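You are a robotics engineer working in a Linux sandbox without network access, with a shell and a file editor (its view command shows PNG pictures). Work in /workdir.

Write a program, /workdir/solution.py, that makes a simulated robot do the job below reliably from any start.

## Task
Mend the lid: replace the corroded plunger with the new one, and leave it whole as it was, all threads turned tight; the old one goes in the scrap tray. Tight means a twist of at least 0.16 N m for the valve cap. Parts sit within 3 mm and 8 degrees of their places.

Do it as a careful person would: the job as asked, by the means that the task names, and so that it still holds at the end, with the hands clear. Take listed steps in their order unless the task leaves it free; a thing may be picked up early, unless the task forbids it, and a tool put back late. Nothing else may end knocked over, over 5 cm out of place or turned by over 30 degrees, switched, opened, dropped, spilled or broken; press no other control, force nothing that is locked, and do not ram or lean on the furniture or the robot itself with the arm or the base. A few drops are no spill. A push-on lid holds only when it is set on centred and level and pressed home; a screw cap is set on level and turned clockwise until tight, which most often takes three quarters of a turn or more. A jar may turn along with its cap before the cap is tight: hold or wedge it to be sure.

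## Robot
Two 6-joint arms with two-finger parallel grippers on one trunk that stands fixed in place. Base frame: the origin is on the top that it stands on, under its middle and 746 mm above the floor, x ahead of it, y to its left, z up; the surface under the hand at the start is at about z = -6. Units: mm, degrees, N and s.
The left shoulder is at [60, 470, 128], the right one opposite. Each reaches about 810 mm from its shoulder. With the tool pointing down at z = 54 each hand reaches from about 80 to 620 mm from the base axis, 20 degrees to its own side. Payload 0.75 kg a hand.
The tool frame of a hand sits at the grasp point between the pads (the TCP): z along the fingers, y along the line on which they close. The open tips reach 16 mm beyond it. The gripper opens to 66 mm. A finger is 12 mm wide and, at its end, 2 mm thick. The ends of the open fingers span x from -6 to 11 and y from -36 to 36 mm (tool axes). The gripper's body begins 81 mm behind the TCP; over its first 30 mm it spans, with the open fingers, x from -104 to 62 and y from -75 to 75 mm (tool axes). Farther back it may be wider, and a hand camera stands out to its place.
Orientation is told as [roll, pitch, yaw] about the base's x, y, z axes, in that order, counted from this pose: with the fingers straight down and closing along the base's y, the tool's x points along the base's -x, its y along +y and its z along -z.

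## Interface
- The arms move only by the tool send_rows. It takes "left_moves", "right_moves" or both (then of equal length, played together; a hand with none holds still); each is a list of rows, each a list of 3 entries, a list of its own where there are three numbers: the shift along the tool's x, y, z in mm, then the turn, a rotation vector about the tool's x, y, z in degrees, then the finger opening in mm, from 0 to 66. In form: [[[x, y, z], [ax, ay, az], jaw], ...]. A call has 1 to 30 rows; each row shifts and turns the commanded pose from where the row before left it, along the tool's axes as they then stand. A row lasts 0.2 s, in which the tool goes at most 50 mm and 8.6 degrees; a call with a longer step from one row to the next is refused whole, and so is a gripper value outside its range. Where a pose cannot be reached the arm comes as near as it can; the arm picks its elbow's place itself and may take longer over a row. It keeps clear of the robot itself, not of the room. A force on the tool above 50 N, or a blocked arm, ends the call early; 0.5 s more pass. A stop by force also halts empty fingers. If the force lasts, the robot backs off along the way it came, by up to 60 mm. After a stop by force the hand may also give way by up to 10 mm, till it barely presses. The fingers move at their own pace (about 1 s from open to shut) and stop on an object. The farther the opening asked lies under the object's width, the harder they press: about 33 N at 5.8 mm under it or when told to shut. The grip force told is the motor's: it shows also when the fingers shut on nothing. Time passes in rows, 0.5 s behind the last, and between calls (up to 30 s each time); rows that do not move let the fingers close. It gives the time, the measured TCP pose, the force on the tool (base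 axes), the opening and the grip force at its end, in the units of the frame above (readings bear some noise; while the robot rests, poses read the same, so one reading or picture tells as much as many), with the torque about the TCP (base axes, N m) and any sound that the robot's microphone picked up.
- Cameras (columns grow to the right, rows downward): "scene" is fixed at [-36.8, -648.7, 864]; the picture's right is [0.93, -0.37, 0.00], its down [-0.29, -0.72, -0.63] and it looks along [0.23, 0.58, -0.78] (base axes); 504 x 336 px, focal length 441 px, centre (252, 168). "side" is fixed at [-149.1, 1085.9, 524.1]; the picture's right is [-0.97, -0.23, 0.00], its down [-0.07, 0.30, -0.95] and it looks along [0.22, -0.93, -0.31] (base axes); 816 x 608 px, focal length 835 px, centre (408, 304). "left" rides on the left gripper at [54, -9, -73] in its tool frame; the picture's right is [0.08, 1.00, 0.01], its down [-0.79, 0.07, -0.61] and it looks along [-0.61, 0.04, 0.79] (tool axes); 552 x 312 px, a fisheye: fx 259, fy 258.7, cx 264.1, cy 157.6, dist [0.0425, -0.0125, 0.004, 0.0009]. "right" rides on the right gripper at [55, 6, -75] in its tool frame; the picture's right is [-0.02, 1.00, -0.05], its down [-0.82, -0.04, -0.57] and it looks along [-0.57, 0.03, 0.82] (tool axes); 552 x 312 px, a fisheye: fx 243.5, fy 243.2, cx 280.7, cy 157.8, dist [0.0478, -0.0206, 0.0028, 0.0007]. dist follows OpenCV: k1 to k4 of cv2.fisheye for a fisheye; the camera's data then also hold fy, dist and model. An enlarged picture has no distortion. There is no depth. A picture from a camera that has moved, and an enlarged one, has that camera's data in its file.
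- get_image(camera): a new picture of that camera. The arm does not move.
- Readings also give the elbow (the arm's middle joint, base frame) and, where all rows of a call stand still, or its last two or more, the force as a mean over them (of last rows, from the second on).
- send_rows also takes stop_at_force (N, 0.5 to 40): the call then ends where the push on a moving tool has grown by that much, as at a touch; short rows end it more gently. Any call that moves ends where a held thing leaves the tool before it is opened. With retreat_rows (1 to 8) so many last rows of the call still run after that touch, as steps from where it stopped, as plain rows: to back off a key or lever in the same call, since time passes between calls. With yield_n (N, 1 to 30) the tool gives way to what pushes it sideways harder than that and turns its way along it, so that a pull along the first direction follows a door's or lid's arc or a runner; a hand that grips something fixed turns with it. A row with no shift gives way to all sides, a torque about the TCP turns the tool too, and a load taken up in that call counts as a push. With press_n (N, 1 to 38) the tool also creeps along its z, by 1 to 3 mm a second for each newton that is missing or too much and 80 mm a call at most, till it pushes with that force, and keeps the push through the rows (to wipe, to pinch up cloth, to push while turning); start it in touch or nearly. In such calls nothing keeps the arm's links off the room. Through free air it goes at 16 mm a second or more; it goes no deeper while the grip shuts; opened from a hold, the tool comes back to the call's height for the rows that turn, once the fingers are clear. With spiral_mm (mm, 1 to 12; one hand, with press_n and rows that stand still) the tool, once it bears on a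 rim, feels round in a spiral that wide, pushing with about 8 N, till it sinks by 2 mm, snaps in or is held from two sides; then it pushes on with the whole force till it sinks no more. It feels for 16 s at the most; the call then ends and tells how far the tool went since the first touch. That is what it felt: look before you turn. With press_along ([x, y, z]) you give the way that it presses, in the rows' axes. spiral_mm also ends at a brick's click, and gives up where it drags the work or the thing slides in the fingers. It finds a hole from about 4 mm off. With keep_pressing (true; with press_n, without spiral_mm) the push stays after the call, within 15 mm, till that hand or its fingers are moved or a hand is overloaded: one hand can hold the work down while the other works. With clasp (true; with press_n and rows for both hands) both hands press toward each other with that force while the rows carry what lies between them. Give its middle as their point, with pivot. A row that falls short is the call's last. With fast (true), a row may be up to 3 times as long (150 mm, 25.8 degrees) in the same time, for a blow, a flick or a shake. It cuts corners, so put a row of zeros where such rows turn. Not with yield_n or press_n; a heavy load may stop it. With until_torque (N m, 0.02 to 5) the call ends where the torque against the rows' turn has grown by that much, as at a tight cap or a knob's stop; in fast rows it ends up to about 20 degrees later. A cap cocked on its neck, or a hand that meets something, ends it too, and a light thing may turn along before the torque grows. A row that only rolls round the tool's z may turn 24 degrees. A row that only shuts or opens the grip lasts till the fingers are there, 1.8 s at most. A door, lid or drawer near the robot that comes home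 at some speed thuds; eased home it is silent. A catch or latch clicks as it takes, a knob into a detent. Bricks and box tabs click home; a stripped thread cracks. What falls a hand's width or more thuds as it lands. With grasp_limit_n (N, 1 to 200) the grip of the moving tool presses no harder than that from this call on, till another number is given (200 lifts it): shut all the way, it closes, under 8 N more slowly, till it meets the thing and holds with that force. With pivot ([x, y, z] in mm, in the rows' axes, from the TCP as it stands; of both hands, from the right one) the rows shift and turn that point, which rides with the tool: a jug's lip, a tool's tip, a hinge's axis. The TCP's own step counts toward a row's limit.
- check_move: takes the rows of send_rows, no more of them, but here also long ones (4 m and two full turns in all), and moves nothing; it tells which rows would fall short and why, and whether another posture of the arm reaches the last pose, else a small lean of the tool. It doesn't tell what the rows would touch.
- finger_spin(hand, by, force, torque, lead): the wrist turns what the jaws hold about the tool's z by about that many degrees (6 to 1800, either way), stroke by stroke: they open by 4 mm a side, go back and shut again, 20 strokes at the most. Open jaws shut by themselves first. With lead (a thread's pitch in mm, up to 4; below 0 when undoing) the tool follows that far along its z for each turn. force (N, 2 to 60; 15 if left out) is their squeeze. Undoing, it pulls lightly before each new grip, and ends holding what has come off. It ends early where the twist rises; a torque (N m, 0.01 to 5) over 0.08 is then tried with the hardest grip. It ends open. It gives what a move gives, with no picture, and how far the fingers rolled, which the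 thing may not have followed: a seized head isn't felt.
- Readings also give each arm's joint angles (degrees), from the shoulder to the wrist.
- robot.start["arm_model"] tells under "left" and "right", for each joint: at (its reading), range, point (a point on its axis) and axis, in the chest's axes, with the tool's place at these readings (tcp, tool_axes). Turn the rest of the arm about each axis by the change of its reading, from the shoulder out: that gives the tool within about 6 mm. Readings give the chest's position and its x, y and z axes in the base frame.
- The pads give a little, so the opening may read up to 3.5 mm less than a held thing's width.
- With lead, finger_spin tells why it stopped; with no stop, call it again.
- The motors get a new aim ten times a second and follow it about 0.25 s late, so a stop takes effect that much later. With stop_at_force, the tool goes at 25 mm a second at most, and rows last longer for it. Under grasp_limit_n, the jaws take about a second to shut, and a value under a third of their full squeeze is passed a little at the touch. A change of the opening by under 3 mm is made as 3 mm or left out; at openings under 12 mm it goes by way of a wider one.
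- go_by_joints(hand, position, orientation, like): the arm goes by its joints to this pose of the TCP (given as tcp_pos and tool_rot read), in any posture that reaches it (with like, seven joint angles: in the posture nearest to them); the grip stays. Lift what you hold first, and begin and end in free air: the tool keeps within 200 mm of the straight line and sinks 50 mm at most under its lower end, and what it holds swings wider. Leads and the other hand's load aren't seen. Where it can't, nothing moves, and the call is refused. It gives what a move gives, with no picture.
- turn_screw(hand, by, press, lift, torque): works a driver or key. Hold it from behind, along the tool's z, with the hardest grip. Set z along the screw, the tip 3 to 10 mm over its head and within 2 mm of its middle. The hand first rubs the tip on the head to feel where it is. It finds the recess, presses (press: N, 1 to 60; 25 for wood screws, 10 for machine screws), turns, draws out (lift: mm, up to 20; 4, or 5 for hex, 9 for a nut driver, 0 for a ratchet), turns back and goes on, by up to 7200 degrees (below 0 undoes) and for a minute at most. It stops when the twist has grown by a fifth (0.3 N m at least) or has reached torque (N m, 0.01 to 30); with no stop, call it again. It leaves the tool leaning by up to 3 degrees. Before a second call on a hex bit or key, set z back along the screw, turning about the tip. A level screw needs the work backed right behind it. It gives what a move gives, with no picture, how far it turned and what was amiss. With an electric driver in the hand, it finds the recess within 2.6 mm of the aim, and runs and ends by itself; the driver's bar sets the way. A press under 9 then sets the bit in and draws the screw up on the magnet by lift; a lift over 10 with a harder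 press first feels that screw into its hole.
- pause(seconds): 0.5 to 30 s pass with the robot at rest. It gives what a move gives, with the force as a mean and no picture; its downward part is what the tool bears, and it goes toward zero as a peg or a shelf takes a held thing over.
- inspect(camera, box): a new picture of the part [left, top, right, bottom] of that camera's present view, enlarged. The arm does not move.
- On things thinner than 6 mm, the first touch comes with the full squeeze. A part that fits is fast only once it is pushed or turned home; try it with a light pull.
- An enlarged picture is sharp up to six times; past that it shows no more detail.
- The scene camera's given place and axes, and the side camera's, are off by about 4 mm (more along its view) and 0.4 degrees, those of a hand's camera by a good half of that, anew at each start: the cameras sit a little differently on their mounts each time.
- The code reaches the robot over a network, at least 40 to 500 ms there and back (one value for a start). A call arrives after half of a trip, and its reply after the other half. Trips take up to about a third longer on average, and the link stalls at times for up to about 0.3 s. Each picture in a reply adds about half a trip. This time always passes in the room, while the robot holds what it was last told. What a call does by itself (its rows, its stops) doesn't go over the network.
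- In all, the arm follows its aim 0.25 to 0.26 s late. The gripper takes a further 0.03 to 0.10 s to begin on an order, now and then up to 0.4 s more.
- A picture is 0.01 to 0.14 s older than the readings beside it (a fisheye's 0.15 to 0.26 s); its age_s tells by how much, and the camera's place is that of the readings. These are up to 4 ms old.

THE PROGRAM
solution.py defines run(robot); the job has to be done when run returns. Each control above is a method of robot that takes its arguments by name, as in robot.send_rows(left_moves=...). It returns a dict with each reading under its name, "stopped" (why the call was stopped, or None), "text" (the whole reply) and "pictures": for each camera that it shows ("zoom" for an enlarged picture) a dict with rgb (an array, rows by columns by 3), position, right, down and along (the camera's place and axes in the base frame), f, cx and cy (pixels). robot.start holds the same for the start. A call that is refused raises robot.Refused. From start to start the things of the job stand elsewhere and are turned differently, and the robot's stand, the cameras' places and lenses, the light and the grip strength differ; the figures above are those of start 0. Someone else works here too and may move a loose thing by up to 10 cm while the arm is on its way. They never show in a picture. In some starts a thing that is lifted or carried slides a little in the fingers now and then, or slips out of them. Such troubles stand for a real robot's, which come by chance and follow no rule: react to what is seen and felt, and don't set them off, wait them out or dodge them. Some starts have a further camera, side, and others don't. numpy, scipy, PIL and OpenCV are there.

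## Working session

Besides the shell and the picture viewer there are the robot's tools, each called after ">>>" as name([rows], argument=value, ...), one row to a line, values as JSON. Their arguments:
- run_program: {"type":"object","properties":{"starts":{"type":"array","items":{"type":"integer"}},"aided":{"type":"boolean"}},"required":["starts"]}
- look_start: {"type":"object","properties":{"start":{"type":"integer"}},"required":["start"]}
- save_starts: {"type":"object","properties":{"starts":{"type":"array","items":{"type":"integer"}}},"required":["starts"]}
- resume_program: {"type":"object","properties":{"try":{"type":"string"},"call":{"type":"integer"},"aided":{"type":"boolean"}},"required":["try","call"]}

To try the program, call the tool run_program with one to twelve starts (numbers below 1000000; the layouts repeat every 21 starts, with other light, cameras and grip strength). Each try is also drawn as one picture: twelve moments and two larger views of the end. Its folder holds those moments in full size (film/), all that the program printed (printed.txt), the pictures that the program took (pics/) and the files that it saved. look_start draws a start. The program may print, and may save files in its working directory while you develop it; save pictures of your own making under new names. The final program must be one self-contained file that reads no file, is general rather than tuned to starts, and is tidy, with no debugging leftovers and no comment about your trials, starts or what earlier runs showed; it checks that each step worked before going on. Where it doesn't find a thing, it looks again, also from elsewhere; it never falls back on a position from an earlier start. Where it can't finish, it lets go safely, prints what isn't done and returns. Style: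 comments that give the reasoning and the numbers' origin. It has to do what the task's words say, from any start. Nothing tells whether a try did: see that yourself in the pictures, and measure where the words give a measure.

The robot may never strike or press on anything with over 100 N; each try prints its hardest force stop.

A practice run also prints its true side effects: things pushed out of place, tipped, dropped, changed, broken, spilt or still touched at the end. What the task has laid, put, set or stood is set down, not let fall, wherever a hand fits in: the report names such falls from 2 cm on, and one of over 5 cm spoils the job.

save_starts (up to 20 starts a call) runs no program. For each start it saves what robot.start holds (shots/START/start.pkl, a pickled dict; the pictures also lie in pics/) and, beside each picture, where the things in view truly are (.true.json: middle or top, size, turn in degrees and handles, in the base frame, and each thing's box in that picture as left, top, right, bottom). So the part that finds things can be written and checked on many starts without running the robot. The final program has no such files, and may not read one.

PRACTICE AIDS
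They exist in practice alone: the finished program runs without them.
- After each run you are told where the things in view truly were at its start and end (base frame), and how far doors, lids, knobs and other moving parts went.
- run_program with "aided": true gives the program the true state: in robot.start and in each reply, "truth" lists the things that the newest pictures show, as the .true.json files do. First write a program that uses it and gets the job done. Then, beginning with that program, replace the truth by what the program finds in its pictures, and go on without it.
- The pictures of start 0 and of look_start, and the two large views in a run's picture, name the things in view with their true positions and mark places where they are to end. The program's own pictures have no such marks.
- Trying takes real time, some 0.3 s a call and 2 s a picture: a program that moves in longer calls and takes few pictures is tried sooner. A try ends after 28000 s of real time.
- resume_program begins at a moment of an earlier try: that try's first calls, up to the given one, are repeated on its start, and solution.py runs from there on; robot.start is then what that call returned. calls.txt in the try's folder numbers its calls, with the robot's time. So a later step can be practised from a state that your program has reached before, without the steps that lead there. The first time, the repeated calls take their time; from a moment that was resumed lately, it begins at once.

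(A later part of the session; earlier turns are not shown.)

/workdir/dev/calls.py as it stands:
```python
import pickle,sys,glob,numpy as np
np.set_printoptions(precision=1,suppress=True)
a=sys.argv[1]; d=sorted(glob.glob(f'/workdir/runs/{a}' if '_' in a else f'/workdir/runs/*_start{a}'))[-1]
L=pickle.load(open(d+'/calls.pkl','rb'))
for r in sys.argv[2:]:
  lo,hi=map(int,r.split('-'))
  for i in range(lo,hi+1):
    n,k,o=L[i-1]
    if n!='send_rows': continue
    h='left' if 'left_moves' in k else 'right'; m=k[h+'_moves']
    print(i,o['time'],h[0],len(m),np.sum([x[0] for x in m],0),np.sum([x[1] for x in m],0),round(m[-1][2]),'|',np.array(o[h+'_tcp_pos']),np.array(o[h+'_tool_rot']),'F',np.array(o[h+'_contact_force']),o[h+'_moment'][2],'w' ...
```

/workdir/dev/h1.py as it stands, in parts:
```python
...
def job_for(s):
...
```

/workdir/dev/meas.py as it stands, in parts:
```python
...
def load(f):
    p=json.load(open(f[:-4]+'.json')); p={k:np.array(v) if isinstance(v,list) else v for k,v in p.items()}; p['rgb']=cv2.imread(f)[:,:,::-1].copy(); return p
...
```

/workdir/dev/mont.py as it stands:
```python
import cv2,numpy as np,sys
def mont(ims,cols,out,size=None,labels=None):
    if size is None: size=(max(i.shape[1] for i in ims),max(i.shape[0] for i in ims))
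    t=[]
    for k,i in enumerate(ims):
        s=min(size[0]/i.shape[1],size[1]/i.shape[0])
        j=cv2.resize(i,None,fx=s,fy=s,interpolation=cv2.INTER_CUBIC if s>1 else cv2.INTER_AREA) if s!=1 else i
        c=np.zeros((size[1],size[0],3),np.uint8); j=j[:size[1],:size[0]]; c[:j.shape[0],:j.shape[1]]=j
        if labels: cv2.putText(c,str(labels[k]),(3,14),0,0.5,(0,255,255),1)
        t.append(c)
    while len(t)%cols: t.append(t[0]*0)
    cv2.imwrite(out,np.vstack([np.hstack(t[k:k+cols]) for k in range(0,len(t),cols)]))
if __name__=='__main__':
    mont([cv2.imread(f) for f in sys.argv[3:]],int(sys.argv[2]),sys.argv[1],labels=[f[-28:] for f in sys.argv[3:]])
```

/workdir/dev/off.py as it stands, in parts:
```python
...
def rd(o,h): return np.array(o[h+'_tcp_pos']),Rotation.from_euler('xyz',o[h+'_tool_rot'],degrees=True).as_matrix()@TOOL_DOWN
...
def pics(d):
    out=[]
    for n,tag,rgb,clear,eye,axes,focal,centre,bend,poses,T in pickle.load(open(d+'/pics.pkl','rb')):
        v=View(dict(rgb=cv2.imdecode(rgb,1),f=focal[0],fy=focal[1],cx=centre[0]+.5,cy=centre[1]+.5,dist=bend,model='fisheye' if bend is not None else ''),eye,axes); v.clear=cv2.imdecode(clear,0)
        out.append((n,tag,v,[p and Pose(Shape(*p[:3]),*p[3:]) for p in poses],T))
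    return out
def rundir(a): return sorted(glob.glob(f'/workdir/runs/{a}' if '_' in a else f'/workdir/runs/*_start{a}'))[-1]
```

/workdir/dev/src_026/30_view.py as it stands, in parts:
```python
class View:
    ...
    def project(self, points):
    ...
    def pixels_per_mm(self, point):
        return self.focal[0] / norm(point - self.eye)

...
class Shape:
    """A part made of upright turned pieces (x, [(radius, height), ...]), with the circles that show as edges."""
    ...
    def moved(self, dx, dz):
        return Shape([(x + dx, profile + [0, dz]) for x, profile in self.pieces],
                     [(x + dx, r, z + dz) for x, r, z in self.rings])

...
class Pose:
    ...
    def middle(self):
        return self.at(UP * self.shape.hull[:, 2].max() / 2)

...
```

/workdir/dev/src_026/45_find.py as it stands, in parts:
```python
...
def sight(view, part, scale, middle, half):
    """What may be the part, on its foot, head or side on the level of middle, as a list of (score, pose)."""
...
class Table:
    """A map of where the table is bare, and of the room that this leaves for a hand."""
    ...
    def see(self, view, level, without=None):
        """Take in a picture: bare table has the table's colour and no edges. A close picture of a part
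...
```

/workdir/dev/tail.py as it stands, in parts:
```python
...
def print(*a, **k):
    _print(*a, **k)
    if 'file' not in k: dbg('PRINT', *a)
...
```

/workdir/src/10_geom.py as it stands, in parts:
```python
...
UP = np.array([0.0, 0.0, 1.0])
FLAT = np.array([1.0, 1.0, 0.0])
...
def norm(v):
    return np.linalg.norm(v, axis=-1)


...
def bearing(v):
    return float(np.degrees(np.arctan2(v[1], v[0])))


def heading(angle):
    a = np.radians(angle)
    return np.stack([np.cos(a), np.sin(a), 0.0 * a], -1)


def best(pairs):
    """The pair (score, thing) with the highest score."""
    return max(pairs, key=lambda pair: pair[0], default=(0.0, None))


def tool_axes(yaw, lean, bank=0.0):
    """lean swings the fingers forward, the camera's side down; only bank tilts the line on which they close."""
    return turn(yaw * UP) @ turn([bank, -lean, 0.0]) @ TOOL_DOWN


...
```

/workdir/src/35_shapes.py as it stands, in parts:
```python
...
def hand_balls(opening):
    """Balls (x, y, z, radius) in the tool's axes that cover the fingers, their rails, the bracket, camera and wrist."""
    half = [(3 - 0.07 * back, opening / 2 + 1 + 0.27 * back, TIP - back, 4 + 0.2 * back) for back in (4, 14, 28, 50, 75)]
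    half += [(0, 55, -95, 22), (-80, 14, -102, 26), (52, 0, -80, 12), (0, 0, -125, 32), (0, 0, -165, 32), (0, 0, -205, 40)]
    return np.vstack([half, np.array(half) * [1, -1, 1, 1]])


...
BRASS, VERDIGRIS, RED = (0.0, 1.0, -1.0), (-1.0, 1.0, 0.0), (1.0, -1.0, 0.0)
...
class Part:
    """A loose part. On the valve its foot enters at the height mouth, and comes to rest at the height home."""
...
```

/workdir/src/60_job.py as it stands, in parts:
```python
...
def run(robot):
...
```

View /workdir/runs/028_start14/film.png

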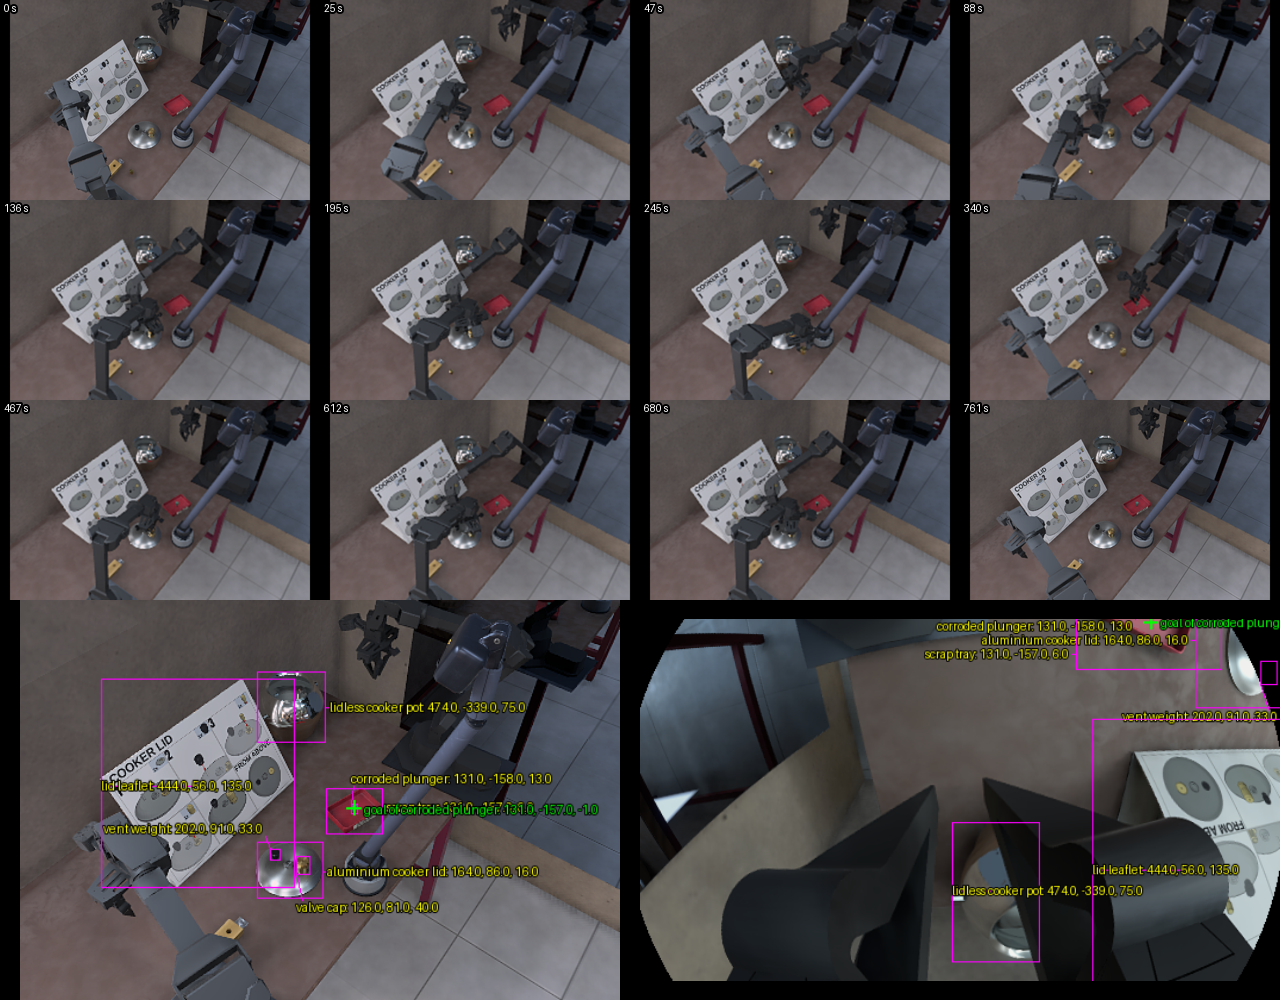

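```bash
cd /workdir && cat > dev/moved.py <<'E'
# moved.py run... : when did bystanders move
import sys,pickle,glob,numpy as np
for a in sys.argv[1:]:
  for d in sorted(glob.glob(f'/workdir/runs/{a}*')):
    try: L=pickle.load(open(d+'/calls.pkl','rb'))
    except Exception as e: print(d,'none'); continue
    last={}
    for i,(n,k,o) in enumerate(L,1):
        for t in o.get('truth') or []:
            if t['name'] in('lid leaflet','lidless cooker pot','scrap tray'):
                c=np.array(t['centre'])
                if t['name'] in last and np.linalg.norm(c-last[t['name']][0])>1.5:
                    print(d[-12:],t['name'],'between',last[t['name']][1],i,last[t['name']][0],c,[ (h,o.get(h+'_tcp_pos'),o.get(h+'_tool_rot')) for h in('left','right')])
                    last[t['name']]=(c,i)
                else: last[t['name']]=(last.get(t['name'],(c,))[0],i)
E
python dev/moved.py 028 027; grep -E "hold|trued" runs/028_start14/dbg.txt | cut -c1-200
```

```text
/028_start14 lid leaflet between 324 325 [436.  54. 135.] [439.  55. 135.] [('left', [236.2, 418.9, 251.6], [0.4, -1.1, 1.9]), ('right', [213.5, 50.8, 34.0], [32.8, 23.8, 22.1])]
/028_start14 lid leaflet between 325 326 [439.  55. 135.] [441.  55. 135.] [('left', [236.2, 418.9, 251.6], [0.4, -1.1, 1.9]), ('right', [213.6, 51.2, 31.1], [32.8, 24.0, 22.2])]
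/028_start14 lid leaflet between 329 330 [441.  55. 135.] [443.  56. 135.] [('left', [236.2, 418.9, 251.6], [0.4, -1.1, 1.9]), ('right', [214.6, 52.2, 30.8], [33.5, 24.0, 22.8])]
/027_start12 scrap tray between 691 692 [ 179. -324.    7.] [ 178. -328.    7.] [('left', [187.8, -113.4, 46.2], [-34.3, 21.1, 0.0]), ('right', [136.5, -190.8, 51.3], [-1.9, 2.8, 149.5])]
/027_start12 scrap tray between 698 699 [ 178. -328.    7.] [ 177. -330.    7.] [('left', [187.8, -113.4, 46.2], [-34.3, 21.1, 0.0]), ('right', [136.0, -191.2, 51.3], [2.4, 2.4, -134.6])]
/027_start12 scrap tray between 700 701 [ 177. -330.    7.] [ 177. -332.    7.] [('left', [187.8, -113.4, 46.2], [-34.3, 21.1, 0.0]), ('right', [136.1, -191.2, 51.3], [2.2, 2.6, -139.9])]
/027_start12 scrap tray between 702 703 [ 177. -332.    7.] [ 176. -335.    7.] [('left', [187.8, -113.4, 46.2], [-34.3, 21.1, 0.0]), ('right', [136.2, -191.2, 51.3], [2.0, 2.8, -144.6])]
/027_start12 scrap tray between 703 704 [ 176. -335.    7.] [ 176. -337.    7.] [('left', [187.8, -113.4, 46.2], [-34.3, 21.1, 0.0]), ('right', [136.2, -191.1, 51.3], [1.9, 2.9, -147.3])]
/027_start12 scrap tray between 705 706 [ 176. -337.    7.] [ 177. -340.    7.] [('left', [187.8, -113.4, 46.2], [-34.3, 21.1, 0.0]), ('right', [136.5, -190.9, 51.4], [1.6, 3.2, -151.8])]
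/027_start12 scrap tray between 708 709 [ 177. -340.    7.] [ 180. -343.    7.] [('left', [187.8, -113.4, 46.2], [-34.3, 21.1, 0.0]), ('right', [136.0, -190.3, 51.8], [1.0, 3.2, -160.4])]
/027_start12 scrap tray between 711 712 [ 180. -343.    7.] [ 184. -346.    7.] [('left', [187.8, -113.4, 46.2], [-34.3, 21.1, 0.0]), ('right', [136.6, -189.7, 52.0], [0.5, 3.6, -167.9])]
/027_start12 scrap tray between 718 719 [ 184. -346.    7.] [ 190. -357.    7.] [('left', [187.8, -113.4, 46.2], [-34.3, 21.1, 0.0]), ('right', [134.3, -191.4, 51.5], [-3.0, 1.3, 111.6])]
s/027_start9 scrap tray between 387 388 [217.  10.   7.] [218.   8.   7.] [('left', [48.3, 155.3, 25.0], [31.9, 25.3, 176.5]), ('right', [113.4, 77.0, 54.3], [-0.9, -4.5, -6.0])]
s/027_start9 scrap tray between 415 416 [218.   8.   7.] [220.   6.   7.] [('left', [47.6, 155.5, 25.3], [31.9, 25.5, 176.4]), ('right', [106.5, 72.3, 57.4], [0.2, 3.1, -135.3])]
s/027_start9 scrap tray between 417 418 [220.   6.   7.] [222.   4.   7.] [('left', [47.6, 155.5, 25.3], [31.9, 25.5, 176.4]), ('right', [106.2, 72.3, 57.3], [-0.2, 3.1, -140.6])]
s/027_start9 scrap tray between 420 421 [222.   4.   7.] [224.   2.   7.] [('left', [47.6, 155.5, 25.3], [31.9, 25.5, 176.4]), ('right', [105.5, 71.3, 57.3], [-0.4, 2.9, -147.8])]
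s/027_start9 scrap tray between 422 423 [224.   2.   7.] [225.   0.   7.] [('left', [47.6, 155.5, 25.3], [31.9, 25.5, 176.4]), ('right', [105.4, 71.5, 57.2], [-0.7, 2.8, -152.9])]
s/027_start9 scrap tray between 423 424 [225.   0.   7.] [227.  -1.   7.] [('left', [47.6, 155.5, 25.3], [31.9, 25.5, 176.4]), ('right', [105.7, 71.2, 57.2], [-0.8, 2.9, -156.0])]
s/027_start9 scrap tray between 425 426 [227.  -1.   7.] [228.  -3.   7.] [('left', [47.6, 155.5, 25.3], [31.9, 25.5, 176.4]), ('right', [105.5, 71.5, 57.2], [-1.1, 2.8, -160.5])]
s/027_start9 scrap tray between 427 428 [228.  -3.   7.] [229.  -5.   7.] [('left', [47.6, 155.5, 25.3], [31.9, 25.5, 176.4]), ('right', [105.9, 72.0, 57.2], [-1.5, 2.8, -165.7])]
s/027_start9 scrap tray between 428 429 [229.  -5.   7.] [230.  -7.   7.] [('left', [47.6, 155.5, 25.3], [31.9, 25.5, 176.4]), ('right', [105.2, 71.2, 57.2], [-1.4, 2.5, -168.0])]
s/027_start9 scrap tray between 444 445 [230.  -7.   7.] [246. -50.   7.] [('left', [47.6, 155.5, 25.3], [31.9, 25.5, 176.4]), ('right', [105.0, 71.9, 51.6], [-3.3, 0.2, 114.3])]
s/027_start9 scrap tray between 445 446 [246. -50.   7.] [248. -54.   7.] [('left', [47.7, 155.8, 25.1], [31.9, 25.4, 176.6]), ('right', [115.9, 70.2, 51.6], [-3.3, -1.6, 77.3])]
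26 32s trued left [ 1.5  0.4 -2.1] 161.84 [164.   84.6  -3.7]   T: L[164,88,16] y-169 t0 C[126,81,40] y-79 t0 O[126,81,37] y-169 t0 N[86,285,9] y-4 t0 T[131,-157,6] y-108 t0
38 53s trued right [0.2 0.5 4.2] 161.53 [162.4  88.4  -3.2] 
38 53s hold left (np.float64(-150.0), np.float64(150.0)) 135 (np.float64(-0.38336934319190163), -28.0, 28.0) 
53 81s holding [-0.9 -0.1  5.3] [-3.  -3.6  9.1]   T: L[164,89,16] y-169 t0 C[126,82,40] y-79 t0 O[126,82,37] y-169 t0
311 488s hold left (np.float64(-150.0), np.float64(150.0)) 135 (np.float64(9.545397796442074), -28.0, 28.0) 
334 529s holding [-0.4  1.7  6. ] [-2.5 -3.6  7.8]   T: L[163,87,16] y-168 t0 C[126,79,44] y-66 t0 N[125,79,37] y96 t0
```

```bash
cd /workdir && python dev/calls.py 028_start2 369-402 | cut -c1-220; sed -n '/^369/,/^402/p' runs/028_start2/dbg.txt | cut -c1-200
```

```text
369 531.6 r 1 [0. 0. 0.] [0.  0.  3.9] 0 | [197.8  10.9  54.8] [  4.1  -3.2 -74.9] F [-0.8 -4.8  3.9] 0.19 w 26.8 32.2 
370 533.3 r 5 [-1.9  2.9 -5.9] [-1.1 -0.5 -1.1] 0 | [197.4  10.7  55. ] [  4.7  -3.7 -74.5] F [-1.6 -3.1 -0.4] -0.12 w 26.8 32.8 
371 534.8 r 3 [0. 0. 0.] [0. 0. 0.] 45 | [199.   10.1  55.3] [  5.1  -4.  -74.4] F [-1.5 -4.2 -0.7] -0.06 w 44.8 0.1 
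372 537.5 r 8 [0. 0. 0.] [   0.     0.  -170.4] 56 | [198.7  10.2  55.3] [-5.6  3.  96.1] F [-0.9 -2.2  0. ] -0.07 w 56.0 0.0 
374 540.0 l 5 [-0.3 -0.   0.9] [0.  0.1 0. ] 0 | [161.2 106.9  23.8] [  29.8   25.2 -170.9] F [0.3 1.4 8.2] -0.07 w 0.0 23.4 
375 541.7 r 3 [0. 0. 0.] [0. 0. 0.] 0 | [199.   10.1  55.3] [-5.7  3.  96.2] F [-0.5 -2.6  0. ] -0.05 w 27.5 31.9 
376 543.4 r 5 [2.4 0.5 6.4] [ 0.8  1.3 -0.8] 0 | [199.2   9.7  55.3] [-6.1  3.3 96.4] F [-0.6 -0.2  3.5] -0.11 w 27.5 31.8 
377 544.5 r 2 [0. 0. 0.] [ 0.  0. 12.] 0 | [198.7   9.5  55.1] [-6.8  2.3 85.3] F [-1.9 -7.7  3.2] 0.17 w 27.5 32.3 
378 545.6 r 2 [0. 0. 0.] [ 0.  0. 12.] 0 | [198.6   9.7  55. ] [-7.1  0.8 73.5] F [-2.  -4.3  2.5] 0.13 w 27.5 32.7 
379 546.8 r 2 [0. 0. 0.] [ 0.  0. 12.] 0 | [198.3   9.9  54.9] [-7.2 -0.8 61.3] F [-2.4 -7.6  1.8] 0.1 w 27.5 32.1 
380 547.9 r 2 [0. 0. 0.] [ 0.  0. 12.] 0 | [198.3  10.1  54.9] [-6.9 -2.4 49.7] F [0.4 4.8 5.2] 0.14 w 27.5 32.4 
381 549.0 r 2 [0. 0. 0.] [ 0.  0. 12.] 0 | [198.2  10.4  54.9] [-6.2 -3.8 37.9] F [-2.1 -4.5  2.6] 0.14 w 27.4 32.2 
382 550.2 r 2 [0. 0. 0.] [ 0.  0. 12.] 0 | [198.3  10.6  54.8] [-5.3 -5.1 26. ] F [-0.7  3.2  4.2] 0.12 w 27.2 31.9 
383 551.3 r 2 [0. 0. 0.] [ 0.  0. 12.] 0 | [198.4  11.   54.8] [-4.1 -6.1 13.9] F [-1.7 -2.   3.2] 0.13 w 27.2 32.3 
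384 552.4 r 2 [0. 0. 0.] [ 0.  0. 12.] 0 | [198.4  10.6  54.8] [-2.8 -6.8  2. ] F [-1.6 -3.7  2.2] 0.16 w 27.0 31.8 
385 553.5 r 2 [0. 0. 0.] [ 0.  0. 12.] 0 | [199.    9.8  54.8] [ -1.5  -7.5 -10.1] F [ 0.  -1.5  1.7] 0.15 w 26.8 32.2 
386 554.6 r 2 [0. 0. 0.] [ 0.  0. 12.] 0 | [198.9   9.   54.6] [ -0.1  -7.8 -22.3] F [-2.1 -8.   1.5] 0.15 w 26.8 31.8 
387 555.8 r 2 [0. 0. 0.] [ 0.  0. 12.] 0 | [199.2   9.5  54.4] [  1.6  -7.5 -34. ] F [0.2 0.7 4.2] 0.12 w 26.8 32.0 
388 556.9 r 2 [0. 0. 0.] [ 0.  0. 12.] 0 | [199.3   8.5  54.4] [  2.9  -7.2 -46.3] F [-0.5 -0.1  4.6] 0.12 w 26.8 32.0 
389 558.0 r 2 [0. 0. 0.] [ 0.  0. 12.] 0 | [199.6   8.2  54.4] [  4.3  -6.5 -58.4] F [-0.6 -0.8  3.9] 0.13 w 26.8 31.5 
390 559.1 r 2 [0. 0. 0.] [ 0.  0. 12.] 0 | [199.9   9.1  54.3] [  5.6  -5.1 -70.3] F [1.9 5.6 5.4] 0.13 w 27.0 32.1 
391 560.3 r 1 [0. 0. 0.] [0.  0.  4.8] 0 | [200.    8.7  54.2] [  5.9  -4.7 -75.7] F [-0.4 -3.5  4.2] 0.12 w 27.0 32.9 
392 562.0 r 5 [-0.3  2.4 -5.6] [-1.2 -0.2 -1. ] 0 | [201.4   6.6  55. ] [  6.3  -5.5 -75.7] F [-1.5 -6.9 -0.1] -0.11 w 27.0 32.1 
393 563.9 r 3 [0. 0. 0.] [0. 0. 0.] 45 | [202.5   6.6  55.2] [  6.7  -5.6 -75.6] F [-1.6 -6.8  0.4] -0.1 w 45.0 0.0 
394 566.2 r 8 [0. 0. 0.] [   0.     0.  -170.8] 56 | [203.7   6.8  55.2] [-7.8  4.3 94.6] F [-1.2 -4.3  0. ] -0.12 w 55.1 0.2 
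396 568.4 r 3 [  7.   -6.5 -14.6] [-4.1 -3.   0.3] 56 | [206.8   4.3  64.2] [-3.9  1.7 95.7] F [ 2.4 10.9 -1.7] -0.11 w 55.1 0.0 
397 569.5 r 2 [-2.1  8.   1.1] [ 0. -0.  0.] 56 | [203.7   3.9  63.2] [-3.6  1.9 95.8] F [ 5.2 10.4 -1.4] 0.16 w 55.1 0.1 
398 570.6 r 2 [0.  0.9 2.9] [ 0. -0.  0.] 56 | [202.6   3.8  62.1] [-3.7  1.8 95.8] F [ 4.7 12.5 -0.3] 0.12 w 55.1 0.1 
399 571.7 r 2 [-0.   0.2  3.4] [ 0. -0.  0.] 56 | [202.5   3.8  59.8] [-3.7  1.7 95.8] F [ 3.4 10.5  0.4] 0.1 w 55.1 0.3 
400 572.8 r 2 [ 1.9 -4.5  3.7] [ 0. -0.  0.] 56 | [202.4   3.6  57.6] [-3.8  1.5 95.8] F [1.7 8.6 0.7] -0.08 w 55.1 0.1 
401 574.0 r 2 [ 0.  -0.4  2.4] [ 0. -0.  0.] 56 | [202.5   3.3  56.1] [-3.8  1.4 95.8] F [0.9 9.4 0.8] -0.07 w 55.1 0.0 
402 575.8 l 5 [-0.8 -2.9  2. ] [ 0.6  0.1 -0.2] 0 | [161.5 110.2  17.3] [  28.9   25.  -170.4] F [ 0.8 -0.2  1.3] 0.02 w 0.0 23.6 
369 532s turn 0.12 [-0.04, 0.01, 0.03, 0.01, -0.05, 0.02, 0.01, 0.04, 0.02, 0.02, 0.02, -0.01, -0.03, 0.01, 0.07]   T: L[199,48,14] y-95 t0 C[196,11,41] y-112 t0 N[196,11,34] y-34 t0
373 538s lid 0.88 0.77 valve [197.9  11.   31.7] yaw -96.3 rise 5.6   T: C[196,11,41] y-111 t0 N[196,10,34] y-34 t0
373 538s round [-1.6  0.8 -0.2] 
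374 540s press 5.0 [0.3 1.4 8.2] [161.2 106.9  23.8] 
375 542s grip 27.5 29.13 [-2.2  2.8 32.6] [ 0.  -0.1 -1. ] 
391 560s turn 0.12 [0.05, 0.01, -0.02, 0.02, 0.02, 0.0, 0.01, 0.04, 0.03, 0.03, 0.0, 0.0, 0.01, 0.01, 0.0]   T: L[204,42,15] y-97 t1 C[199,5,41] y71 t1 N[200,4,35] y-36 t1
395 566s lid 0.89 0.67 valve [203.    2.8  32.2] yaw -98.7 rise 4.9   T: L[206,39,14] y-98 t0 C[201,3,40] y71 t0 N[201,2,34] y-37 t0
395 566s round [3.1 0.9 0.1] 
402 576s press 5.0 [ 0.8 -0.2  1.3] [161.5 110.2  17.3] 
```

```bash
cd /workdir && cat dev/h3.py; python - <<'E'
exec(open('/workdir/dev/off.py').read())
L=pickle.load(open('/workdir/runs/028_start14/calls.pkl','rb'))
o=L[324][2]
print([t for t in o['truth'] if 'leaflet' in t['name']])
pos,rot=rd(o,'right')
b=hand_balls(0)
print(np.c_[pos+b[:,:3]@tool_axes(9.5,-28,28).T,b[:,3]])
print(np.c_[pos+b[:,:3]@rot.T,b[:,3]][[6,17]])
E
```

```text
__name__='x'
exec(open('/workdir/dev/h1.py').read())
for s in range(19):
    j,T=job_for(s); L=T['aluminium cooker lid']; t=time.time()
    p=j.plan_hold(40); sh=None
    if p is None:
        try: sh=j.better_place(); j.lid=j.lid.nudged(sh); p=j.plan_hold(40)
        except Trouble as e: sh=e
    print(s,L['centre'][:2],L['yaw'],sh,p and (p[0].hand,np.array(p[1]),p[3],round(p[2].roll(j.lid.pos,p[4][0])),p[4][1:]),round(time.time()-t,1))
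[{'name': 'lid leaflet', 'centre': [439.0, 55.0, 135.0], 'size': [444.0, 203.0, 280.0], 'yaw': -92.0, 'tilt': 0, 'foot_top_z': [-5.0, 275.0]}]
[[204.88  56.39  26.92   4.8 ]
 [210.58  55.28  35.52   6.8 ]
 [218.56  53.72  47.57   9.6 ]
 [231.09  51.28  66.51  14.  ]
 [245.34  48.5   88.03  19.  ]
 [260.98  64.7  131.99  22.  ]
 [334.3   46.28  82.85  26.  ]
 [210.6    7.71 119.08  12.  ]
 [278.36   4.53 130.32  32.  ]
 [299.12 -10.27 161.14  32.  ]
 [319.88 -25.08 191.96  40.  ]
 [205.02  52.68  25.04   4.8 ]
 [210.89  46.75  31.21   6.8 ]
 [219.12  38.45  39.86   9.6 ]
 [232.05  25.41  53.44  14.  ]
 [246.74  10.59  68.87  19.  ]
 [264.61 -33.43  82.41  22.  ]
 [335.23  21.3   70.23  26.  ]
 [210.6    7.71 119.08  12.  ]
 [278.36   4.53 130.32  32.  ]
 [299.12 -10.27 161.14  32.  ]
 [319.88 -25.08 191.96  40.  ]]
[[332.57  52.22  87.1   26.  ]
 [335.76  28.11  73.22  26.  ]]
```

```bash
cd /workdir && cat dev/h1.py | head -30; cat > dev/k1.py <<'E'
__name__='x'
exec(open('/workdir/dev/h1.py').read())
I=[];Lb=[]
for s in range(19):
    j,T=job_for(s); t=j.table
    im=np.zeros(t.bare.shape+(3,),np.uint8); im[t.bare]=(120,120,120); im[t.to_tall<=0]=(0,0,160)
    for n in('lid leaflet','lidless cooker pot','aluminium cooker lid'):
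        if n in T:
            L=T[n]; c=np.array(L['centre']); a,b=L['size'][:2]
            P=np.array([c+sa*a/2*heading(L['yaw'])+sb*b/2*heading(L['yaw']+90) for sa,sb in((1,1),(1,-1),(-1,-1),(-1,1))])
            cv2.polylines(im,[np.rint((P-t.points[0,0])[:,1::-1]/3).astype(np.int32)],True,(0,255,0))
            if n=='lid leaflet':
                lid=np.array(T['aluminium cooker lid']['centre']); n_=heading(L['yaw']+90)
                print(s,L['centre'],L['size'],L['yaw'],'min x',P[:,0].min().round(),'lid to foot',round((c-lid)@n_-b/2), 'new to foot',round((c-T['new plunger']['centre'])@n_-b/2) if 'new plunger' in T else None)
    I.append(im[::-1,::-1].copy()); Lb.append(str(s))
mont(I,5,'/workdir/dev/a.png',size=(320,190),labels=Lb)
E
python dev/k1.py
```

```text
exec(open('/workdir/dev/off.py').read())
import json,itertools
def dbg(*a,**k): pass
def truth(s):
    T={}
    for f in glob.glob(f'shots/{s}/**/*.true.json',recursive=True):
        d=json.load(open(f)); d=d if isinstance(d,list) else d.get('things',d)
        for t in d: T[t['name']]=t
    return T
def job_for(s):
    st=pickle.load(open(f'shots/{s}/start.pkl','rb')); j=Job(Fake(st)); T=truth(s); L=T['aluminium cooker lid']
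    lev=L['foot_top_z'][0]
    j.lid=Pose(LID,[*L['centre'][:2],lev],turn(L['yaw']*UP),L['size'][0]/150.4)
    for h in j.hands: h.level=lev
    # table map from the truth
    P=j.table.points; bare=np.ones(P.shape[:2],bool)
    for n,t in T.items():
        if 'centre' not in t: continue
        loc=(P-t['centre'])@turn(t['yaw']*UP)
        bare&=~((abs(loc[...,0])<t['size'][0]/2+5)&(abs(loc[...,1])<t['size'][1]/2+5)) if 'cooker lid' not in n else norm(loc*FLAT)>t['size'][0]/2+8
    bare&=norm(P)>60
    t=j.table; t.bare=bare; t.to_thing,t.to_bare=distance_to(~bare)*3,distance_to(bare)*3
    outer=(P[...,0]>320)|(abs(P[...,1])>410); t.to_tall=distance_to(outer&(t.to_bare>35))*3-35
    return j,T
def crowd(self,pos,yaw,lean):
    balls=hand_balls(0.0)
    points, radii = pos + balls[:, :3] @ tool_axes(yaw, lean).T, balls[:, 3]
    heights, cells, scale = points[:, 2] - radii - self.lid.pos[2], self.table.at(points), self.lid.scale
    low = np.maximum(self.table.to_thing[cells] - self.table.to_bare[cells] - radii, heights - 25)
    low[balls[:,2]>-50]=99
0 [440.0, 33.0, 118.0] [393.0, 180.0, 248.0] -95.0 min x 333.0 lid to foot 177 new to foot 316
1 [415.0, 24.0, 129.0] [435.0, 199.0, 275.0] -99.0 min x 283.0 lid to foot 118 new to foot 168
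2 [438.0, 39.0, 135.0] [447.0, 205.0, 282.0] -110.0 min x 265.0 lid to foot 139 new to foot 160
3 [426.0, 29.0, 129.0] [429.0, 197.0, 271.0] -76.0 min x 279.0 lid to foot 187 new to foot 191
4 [440.0, -62.0, 124.0] [403.0, 185.0, 255.0] -108.0 min x 290.0 lid to foot 174 new to foot 292
5 [447.0, -33.0, 126.0] [404.0, 185.0, 255.0] -100.0 min x 321.0 lid to foot 168 new to foot 352
6 [420.0, 64.0, 133.0] [421.0, 193.0, 266.0] -88.0 min x 316.0 lid to foot 151 new to foot 286
7 [416.0, 195.0, 132.0] [419.0, 192.0, 265.0] -74.0 min x 266.0 lid to foot 191 new to foot 77
9 [387.0, 245.0, 137.0] [445.0, 204.0, 281.0] -76.0 min x 234.0 lid to foot 161 new to foot 241
10 [455.0, -88.0, 122.0] [389.0, 178.0, 246.0] -96.0 min x 346.0 lid to foot 168 new to foot 124
11 [502.0, 103.0, 127.0] [426.0, 195.0, 269.0] -83.0 min x 379.0 lid to foot 200 new to foot 281
12 [483.0, -40.0, 134.0] [434.0, 199.0, 274.0] -87.0 min x 372.0 lid to foot 264 new to foot 262
13 [457.0, 42.0, 119.0] [405.0, 186.0, 256.0] -81.0 min x 333.0 lid to foot 174 new to foot 236
14 [436.0, 54.0, 135.0] [444.0, 203.0, 280.0] -93.0 min x 323.0 lid to foot 172 new to foot 260
15 [418.0, -84.0, 122.0] [400.0, 183.0, 253.0] -105.0 min x 278.0 lid to foot 116 new to foot 281
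16 [433.0, 138.0, 126.0] [424.0, 194.0, 268.0] -100.0 min x 301.0 lid to foot 128 new to foot 97
17 [435.0, 173.0, 124.0] [421.0, 193.0, 266.0] -74.0 min x 284.0 lid to foot 164 new to foot 312
18 [366.0, 78.0, 121.0] [409.0, 187.0, 258.0] -94.0 min x 258.0 lid to foot 128 new to foot 258
```

View /workdir/dev/a.png

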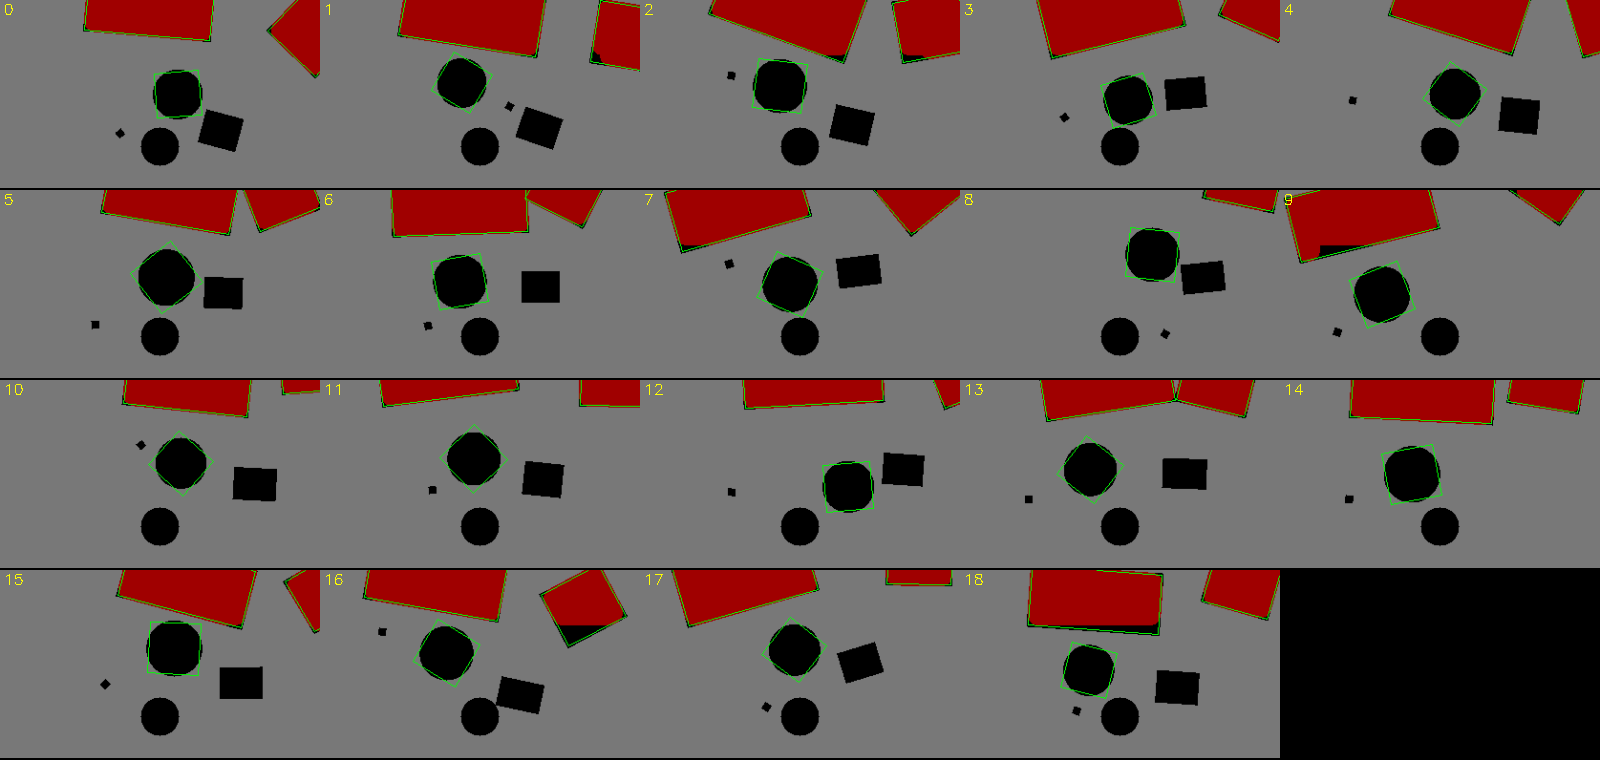

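```bash
cd /workdir && cat > dev/k2.py <<'E'
__name__='x'
exec(open('/workdir/dev/h1.py').read())
def mapim(t,T):
    im=np.zeros(t.bare.shape+(3,),np.uint8); im[t.to_tall<=0]=(0,0,160); im[t.bare]=(120,120,120)
    for n in('lid leaflet','lidless cooker pot','aluminium cooker lid'):
        if n in T:
            L=T[n]; c=np.array(L['centre']); a,b=L['size'][:2]
            P=np.array([c+sa*a/2*heading(L['yaw'])+sb*b/2*heading(L['yaw']+90) for sa,sb in((1,1),(1,-1),(-1,-1),(-1,1))])
            cv2.polylines(im,[np.rint((P-t.points[0,0])[:,1::-1]/3).astype(np.int32)],True,(0,255,0))
    return im[::-1,::-1].copy()
if len(sys.argv)==1:
  I=[];Lb=[]
  for s in range(19):
    j,T=job_for(s); t=Table()
    t.see(j.cameras[0].whole,-6)
    I.append(mapim(t,T)); Lb.append(str(s))
  mont(I,5,'/workdir/dev/a.png',size=(320,190),labels=Lb)
E
python dev/k2.py
```

```text
(no output)
```

View /workdir/dev/a.png

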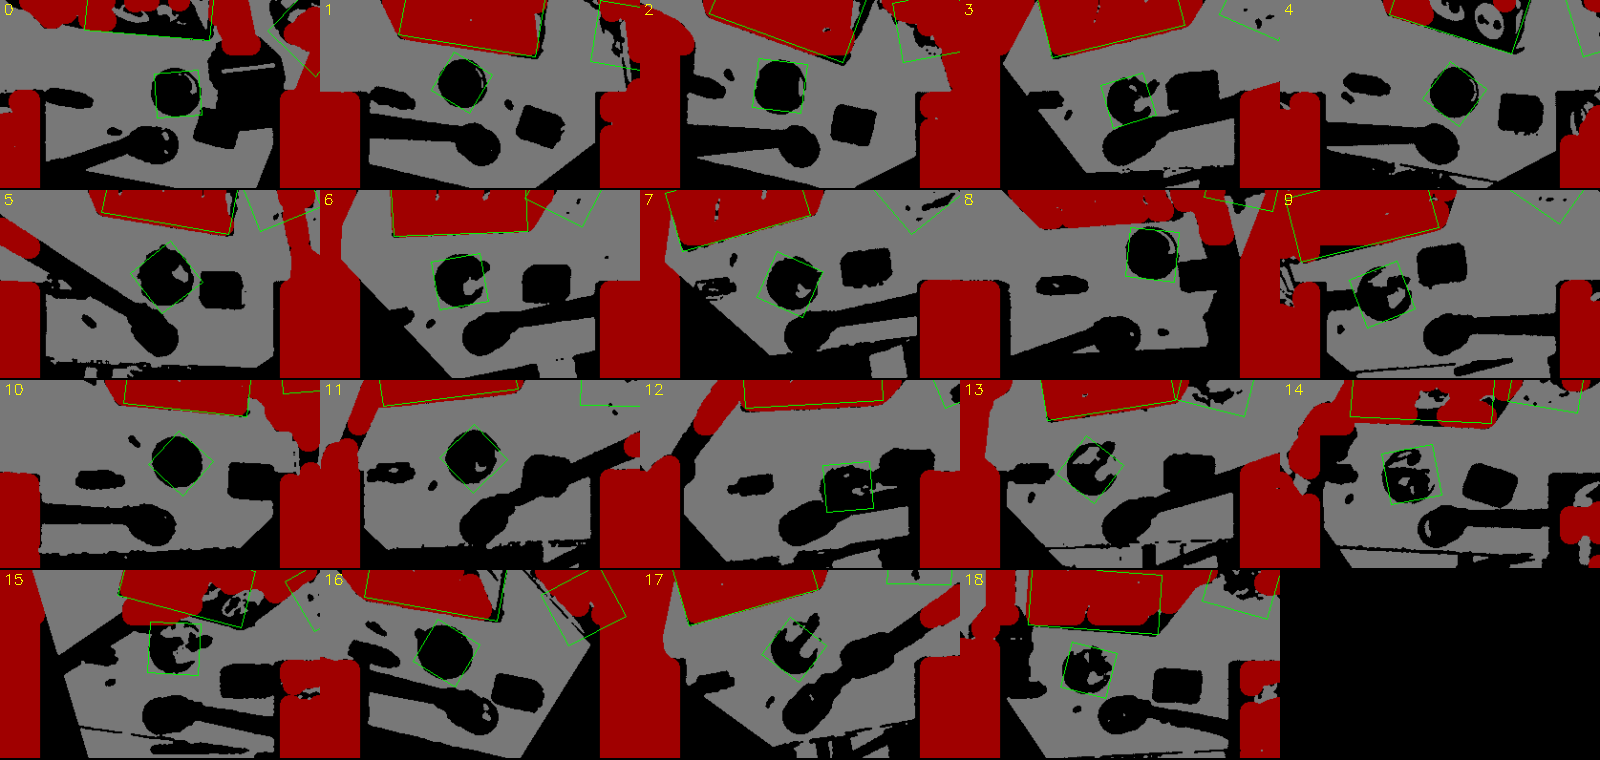

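```bash
cd /workdir && cat > dev/k3.py <<'E'
exec(open('/workdir/dev/off.py').read())
prof=[(0, [(13, 0), (13, 12), (13.75, 12.01), (13.75, 30), (12, 33)])]
models={'old':[(0, 8.3, 0), (0, 13, 0), (0, 12, 33), (0, 1.8, 33)],
 'a':[(0, 1.8, 0), (0, 13, 0), (0, 12, 33), (0, 1.8, 33)],
 'b':[(0, 1.8, 0), (0, 13, 0),(0,13.75,12), (0, 12, 33), (0, 1.8, 33)],
 'c':[(0, 1.8, 0), (0, 13, 0),(0,13.75,12),(0,13.75,30), (0, 12, 33), (0, 1.8, 33)]}
I=[];Lb=[]
for d in ['027_start3']:
  for n,tag,v,P,T in pics(rundir(d)):
    if tag=='spot' and P[0] and P[0].shape.pieces[0][1].max()>30:
        p=P[0]; out=[]
        for k,r in models.items():
            part=Part('c',Shape(prof,r),BRASS,0,0,0)
            sc,q=best(sight(v,part,p.scale,p.middle()*FLAT-5.7*UP,(50,50)))
            out.append('%s %.2f %s %4d'%(k,sc,q.middle().round(),bearing(q.rot[:,2]) if abs(q.rot[2,2])<.7 else 999*q.rot[2,2]))
        C=T['valve cap']; print(n,C['centre'],C['tilt'],' | '.join(out))
        if C['tilt']>45:
            c=v.project(q.middle()).astype(int); h=int(28*v.pixels_per_mm(q.pos))
            im=cv2.copyMakeBorder(v.rgb[:,:,::-1],h,h,h,h,0)[c[1]:c[1]+2*h,c[0]:c[0]+2*h]; I.append(im); Lb.append(str(n))
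mont(I,5,'/workdir/dev/a.png',size=(300,300),labels=Lb)
E
python dev/k3.py
```

```text
170 [244.0, -100.0, 9.0] 0 old 0.45 [ 247. -101.   10.]  998 | a 0.45 [ 247. -101.   10.]  998 | b 0.42 [ 247. -101.   10.]  998 | c 0.40 [ 246. -101.   10.]  998
279 [244.0, -100.0, 9.0] 0 old 0.51 [ 247. -101.   10.]  998 | a 0.51 [ 247. -101.   10.]  998 | b 0.47 [ 247. -101.   10.]  998 | c 0.44 [ 247. -101.   10.]  998
282 [244.0, -100.0, 9.0] 0 old 0.66 [ 247. -100.   10.]  998 | a 0.66 [ 247. -100.   10.]  998 | b 0.63 [ 247. -100.   10.]  998 | c 0.58 [ 246. -100.   10.]  998
339 [289.0, -102.0, 6.0] 88 old 0.45 [ 296. -101.    7.]   19 | a 0.45 [ 296. -101.    7.]   19 | b 0.40 [ 292. -101.    6.] -162 | c 0.36 [ 295. -101.    7.]   19
342 [289.0, -102.0, 6.0] 88 old 0.53 [ 292. -101.    6.] -162 | a 0.50 [ 292. -101.    6.] -162 | b 0.41 [ 292. -101.    6.]   15 | c 0.38 [ 292. -101.    6.] -163
348 [289.0, -102.0, 6.0] 88 old 0.50 [291. -99.   7.] -162 | a 0.51 [291. -99.   7.] -162 | b 0.43 [291. -99.   7.] -162 | c 0.43 [291. -99.   8.] -162
355 [289.0, -102.0, 6.0] 88 old 0.51 [295. -91.   9.] -162 | a 0.50 [297. -92.   7.]   14 | b 0.44 [296. -92.   7.]   13 | c 0.41 [296. -92.   7.]   13
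361 [289.0, -102.0, 6.0] 88 old 0.41 [ 292. -100.    7.]   15 | a 0.41 [ 292. -100.    7.]   15 | b 0.35 [ 292. -100.    6.]   14 | c 0.31 [ 292. -100.    8.] -165
364 [289.0, -102.0, 6.0] 88 old 0.48 [291. -99.   7.] -163 | a 0.48 [291. -99.   6.] -163 | b 0.42 [291. -99.   6.] -163 | c 0.34 [291. -99.   7.] -165
370 [289.0, -102.0, 6.0] 88 old 0.45 [ 291. -101.    5.] -163 | a 0.44 [ 291. -101.    5.] -163 | b 0.34 [ 291. -102.    6.] -164 | c 0.34 [ 291. -102.    7.] -165
373 [289.0, -102.0, 6.0] 88 old 0.50 [ 293. -101.    7.]   14 | a 0.50 [ 293. -101.    7.]   14 | b 0.32 [ 292. -103.    6.]   14 | c 0.37 [ 293. -101.    7.]   15
414 [64.0, -123.0, 6.0] 88 old 0.46 [  68. -120.    7.] -149 | a 0.48 [  68. -120.    7.] -150 | b 0.41 [  68. -120.    7.] -150 | c 0.38 [  68. -120.    7.] -150
419 [64.0, -123.0, 6.0] 88 old 0.66 [  68. -122.    7.] -149 | a 0.66 [  68. -122.    7.] -149 | b 0.61 [  68. -122.    7.] -149 | c 0.54 [  68. -122.    7.] -149
425 [64.0, -123.0, 6.0] 88 old 0.50 [  68. -109.    8.] -149 | a 0.67 [  67. -110.    8.]   30 | b 0.53 [  67. -110.    8.]   30 | c 0.51 [  67. -110.    8.]   30
431 [64.0, -123.0, 6.0] 88 old 0.56 [  68. -123.    7.] -149 | a 0.56 [  68. -123.    7.] -149 | b 0.50 [  68. -123.    7.] -149 | c 0.45 [  68. -123.    7.] -149
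438 [64.0, -123.0, 6.0] 88 old 0.45 [  66. -111.   10.] -150 | a 0.62 [  68. -109.    8.]   31 | b 0.46 [  68. -108.    7.]   32 | c 0.46 [  68. -108.    7.]   31
440 [64.0, -123.0, 6.0] 88 old 0.34 [  66. -112.    8.] -148 | a 0.76 [  66. -112.    9.]   29 | b 0.63 [  66. -111.    9.]   29 | c 0.58 [  66. -111.    8.]   30
479 [242.0, -126.0, 9.0] 0 old 0.73 [ 244. -120.   12.]  998 | a 0.73 [ 244. -120.   12.]  998 | b 0.73 [ 244. -120.   12.]  998 | c 0.71 [ 244. -120.   13.]  999
484 [242.0, -126.0, 9.0] 0 old 0.80 [ 245. -127.   10.]  998 | a 0.80 [ 245. -127.   10.]  998 | b 0.72 [ 245. -127.   10.]  998 | c 0.67 [ 244. -127.   11.]  998
487 [242.0, -126.0, 9.0] 0 old 0.79 [ 244. -127.   10.]  998 | a 0.79 [ 244. -127.   10.]  998 | b 0.72 [ 244. -127.   10.]  998 | c 0.66 [ 244. -127.   10.]  998
```

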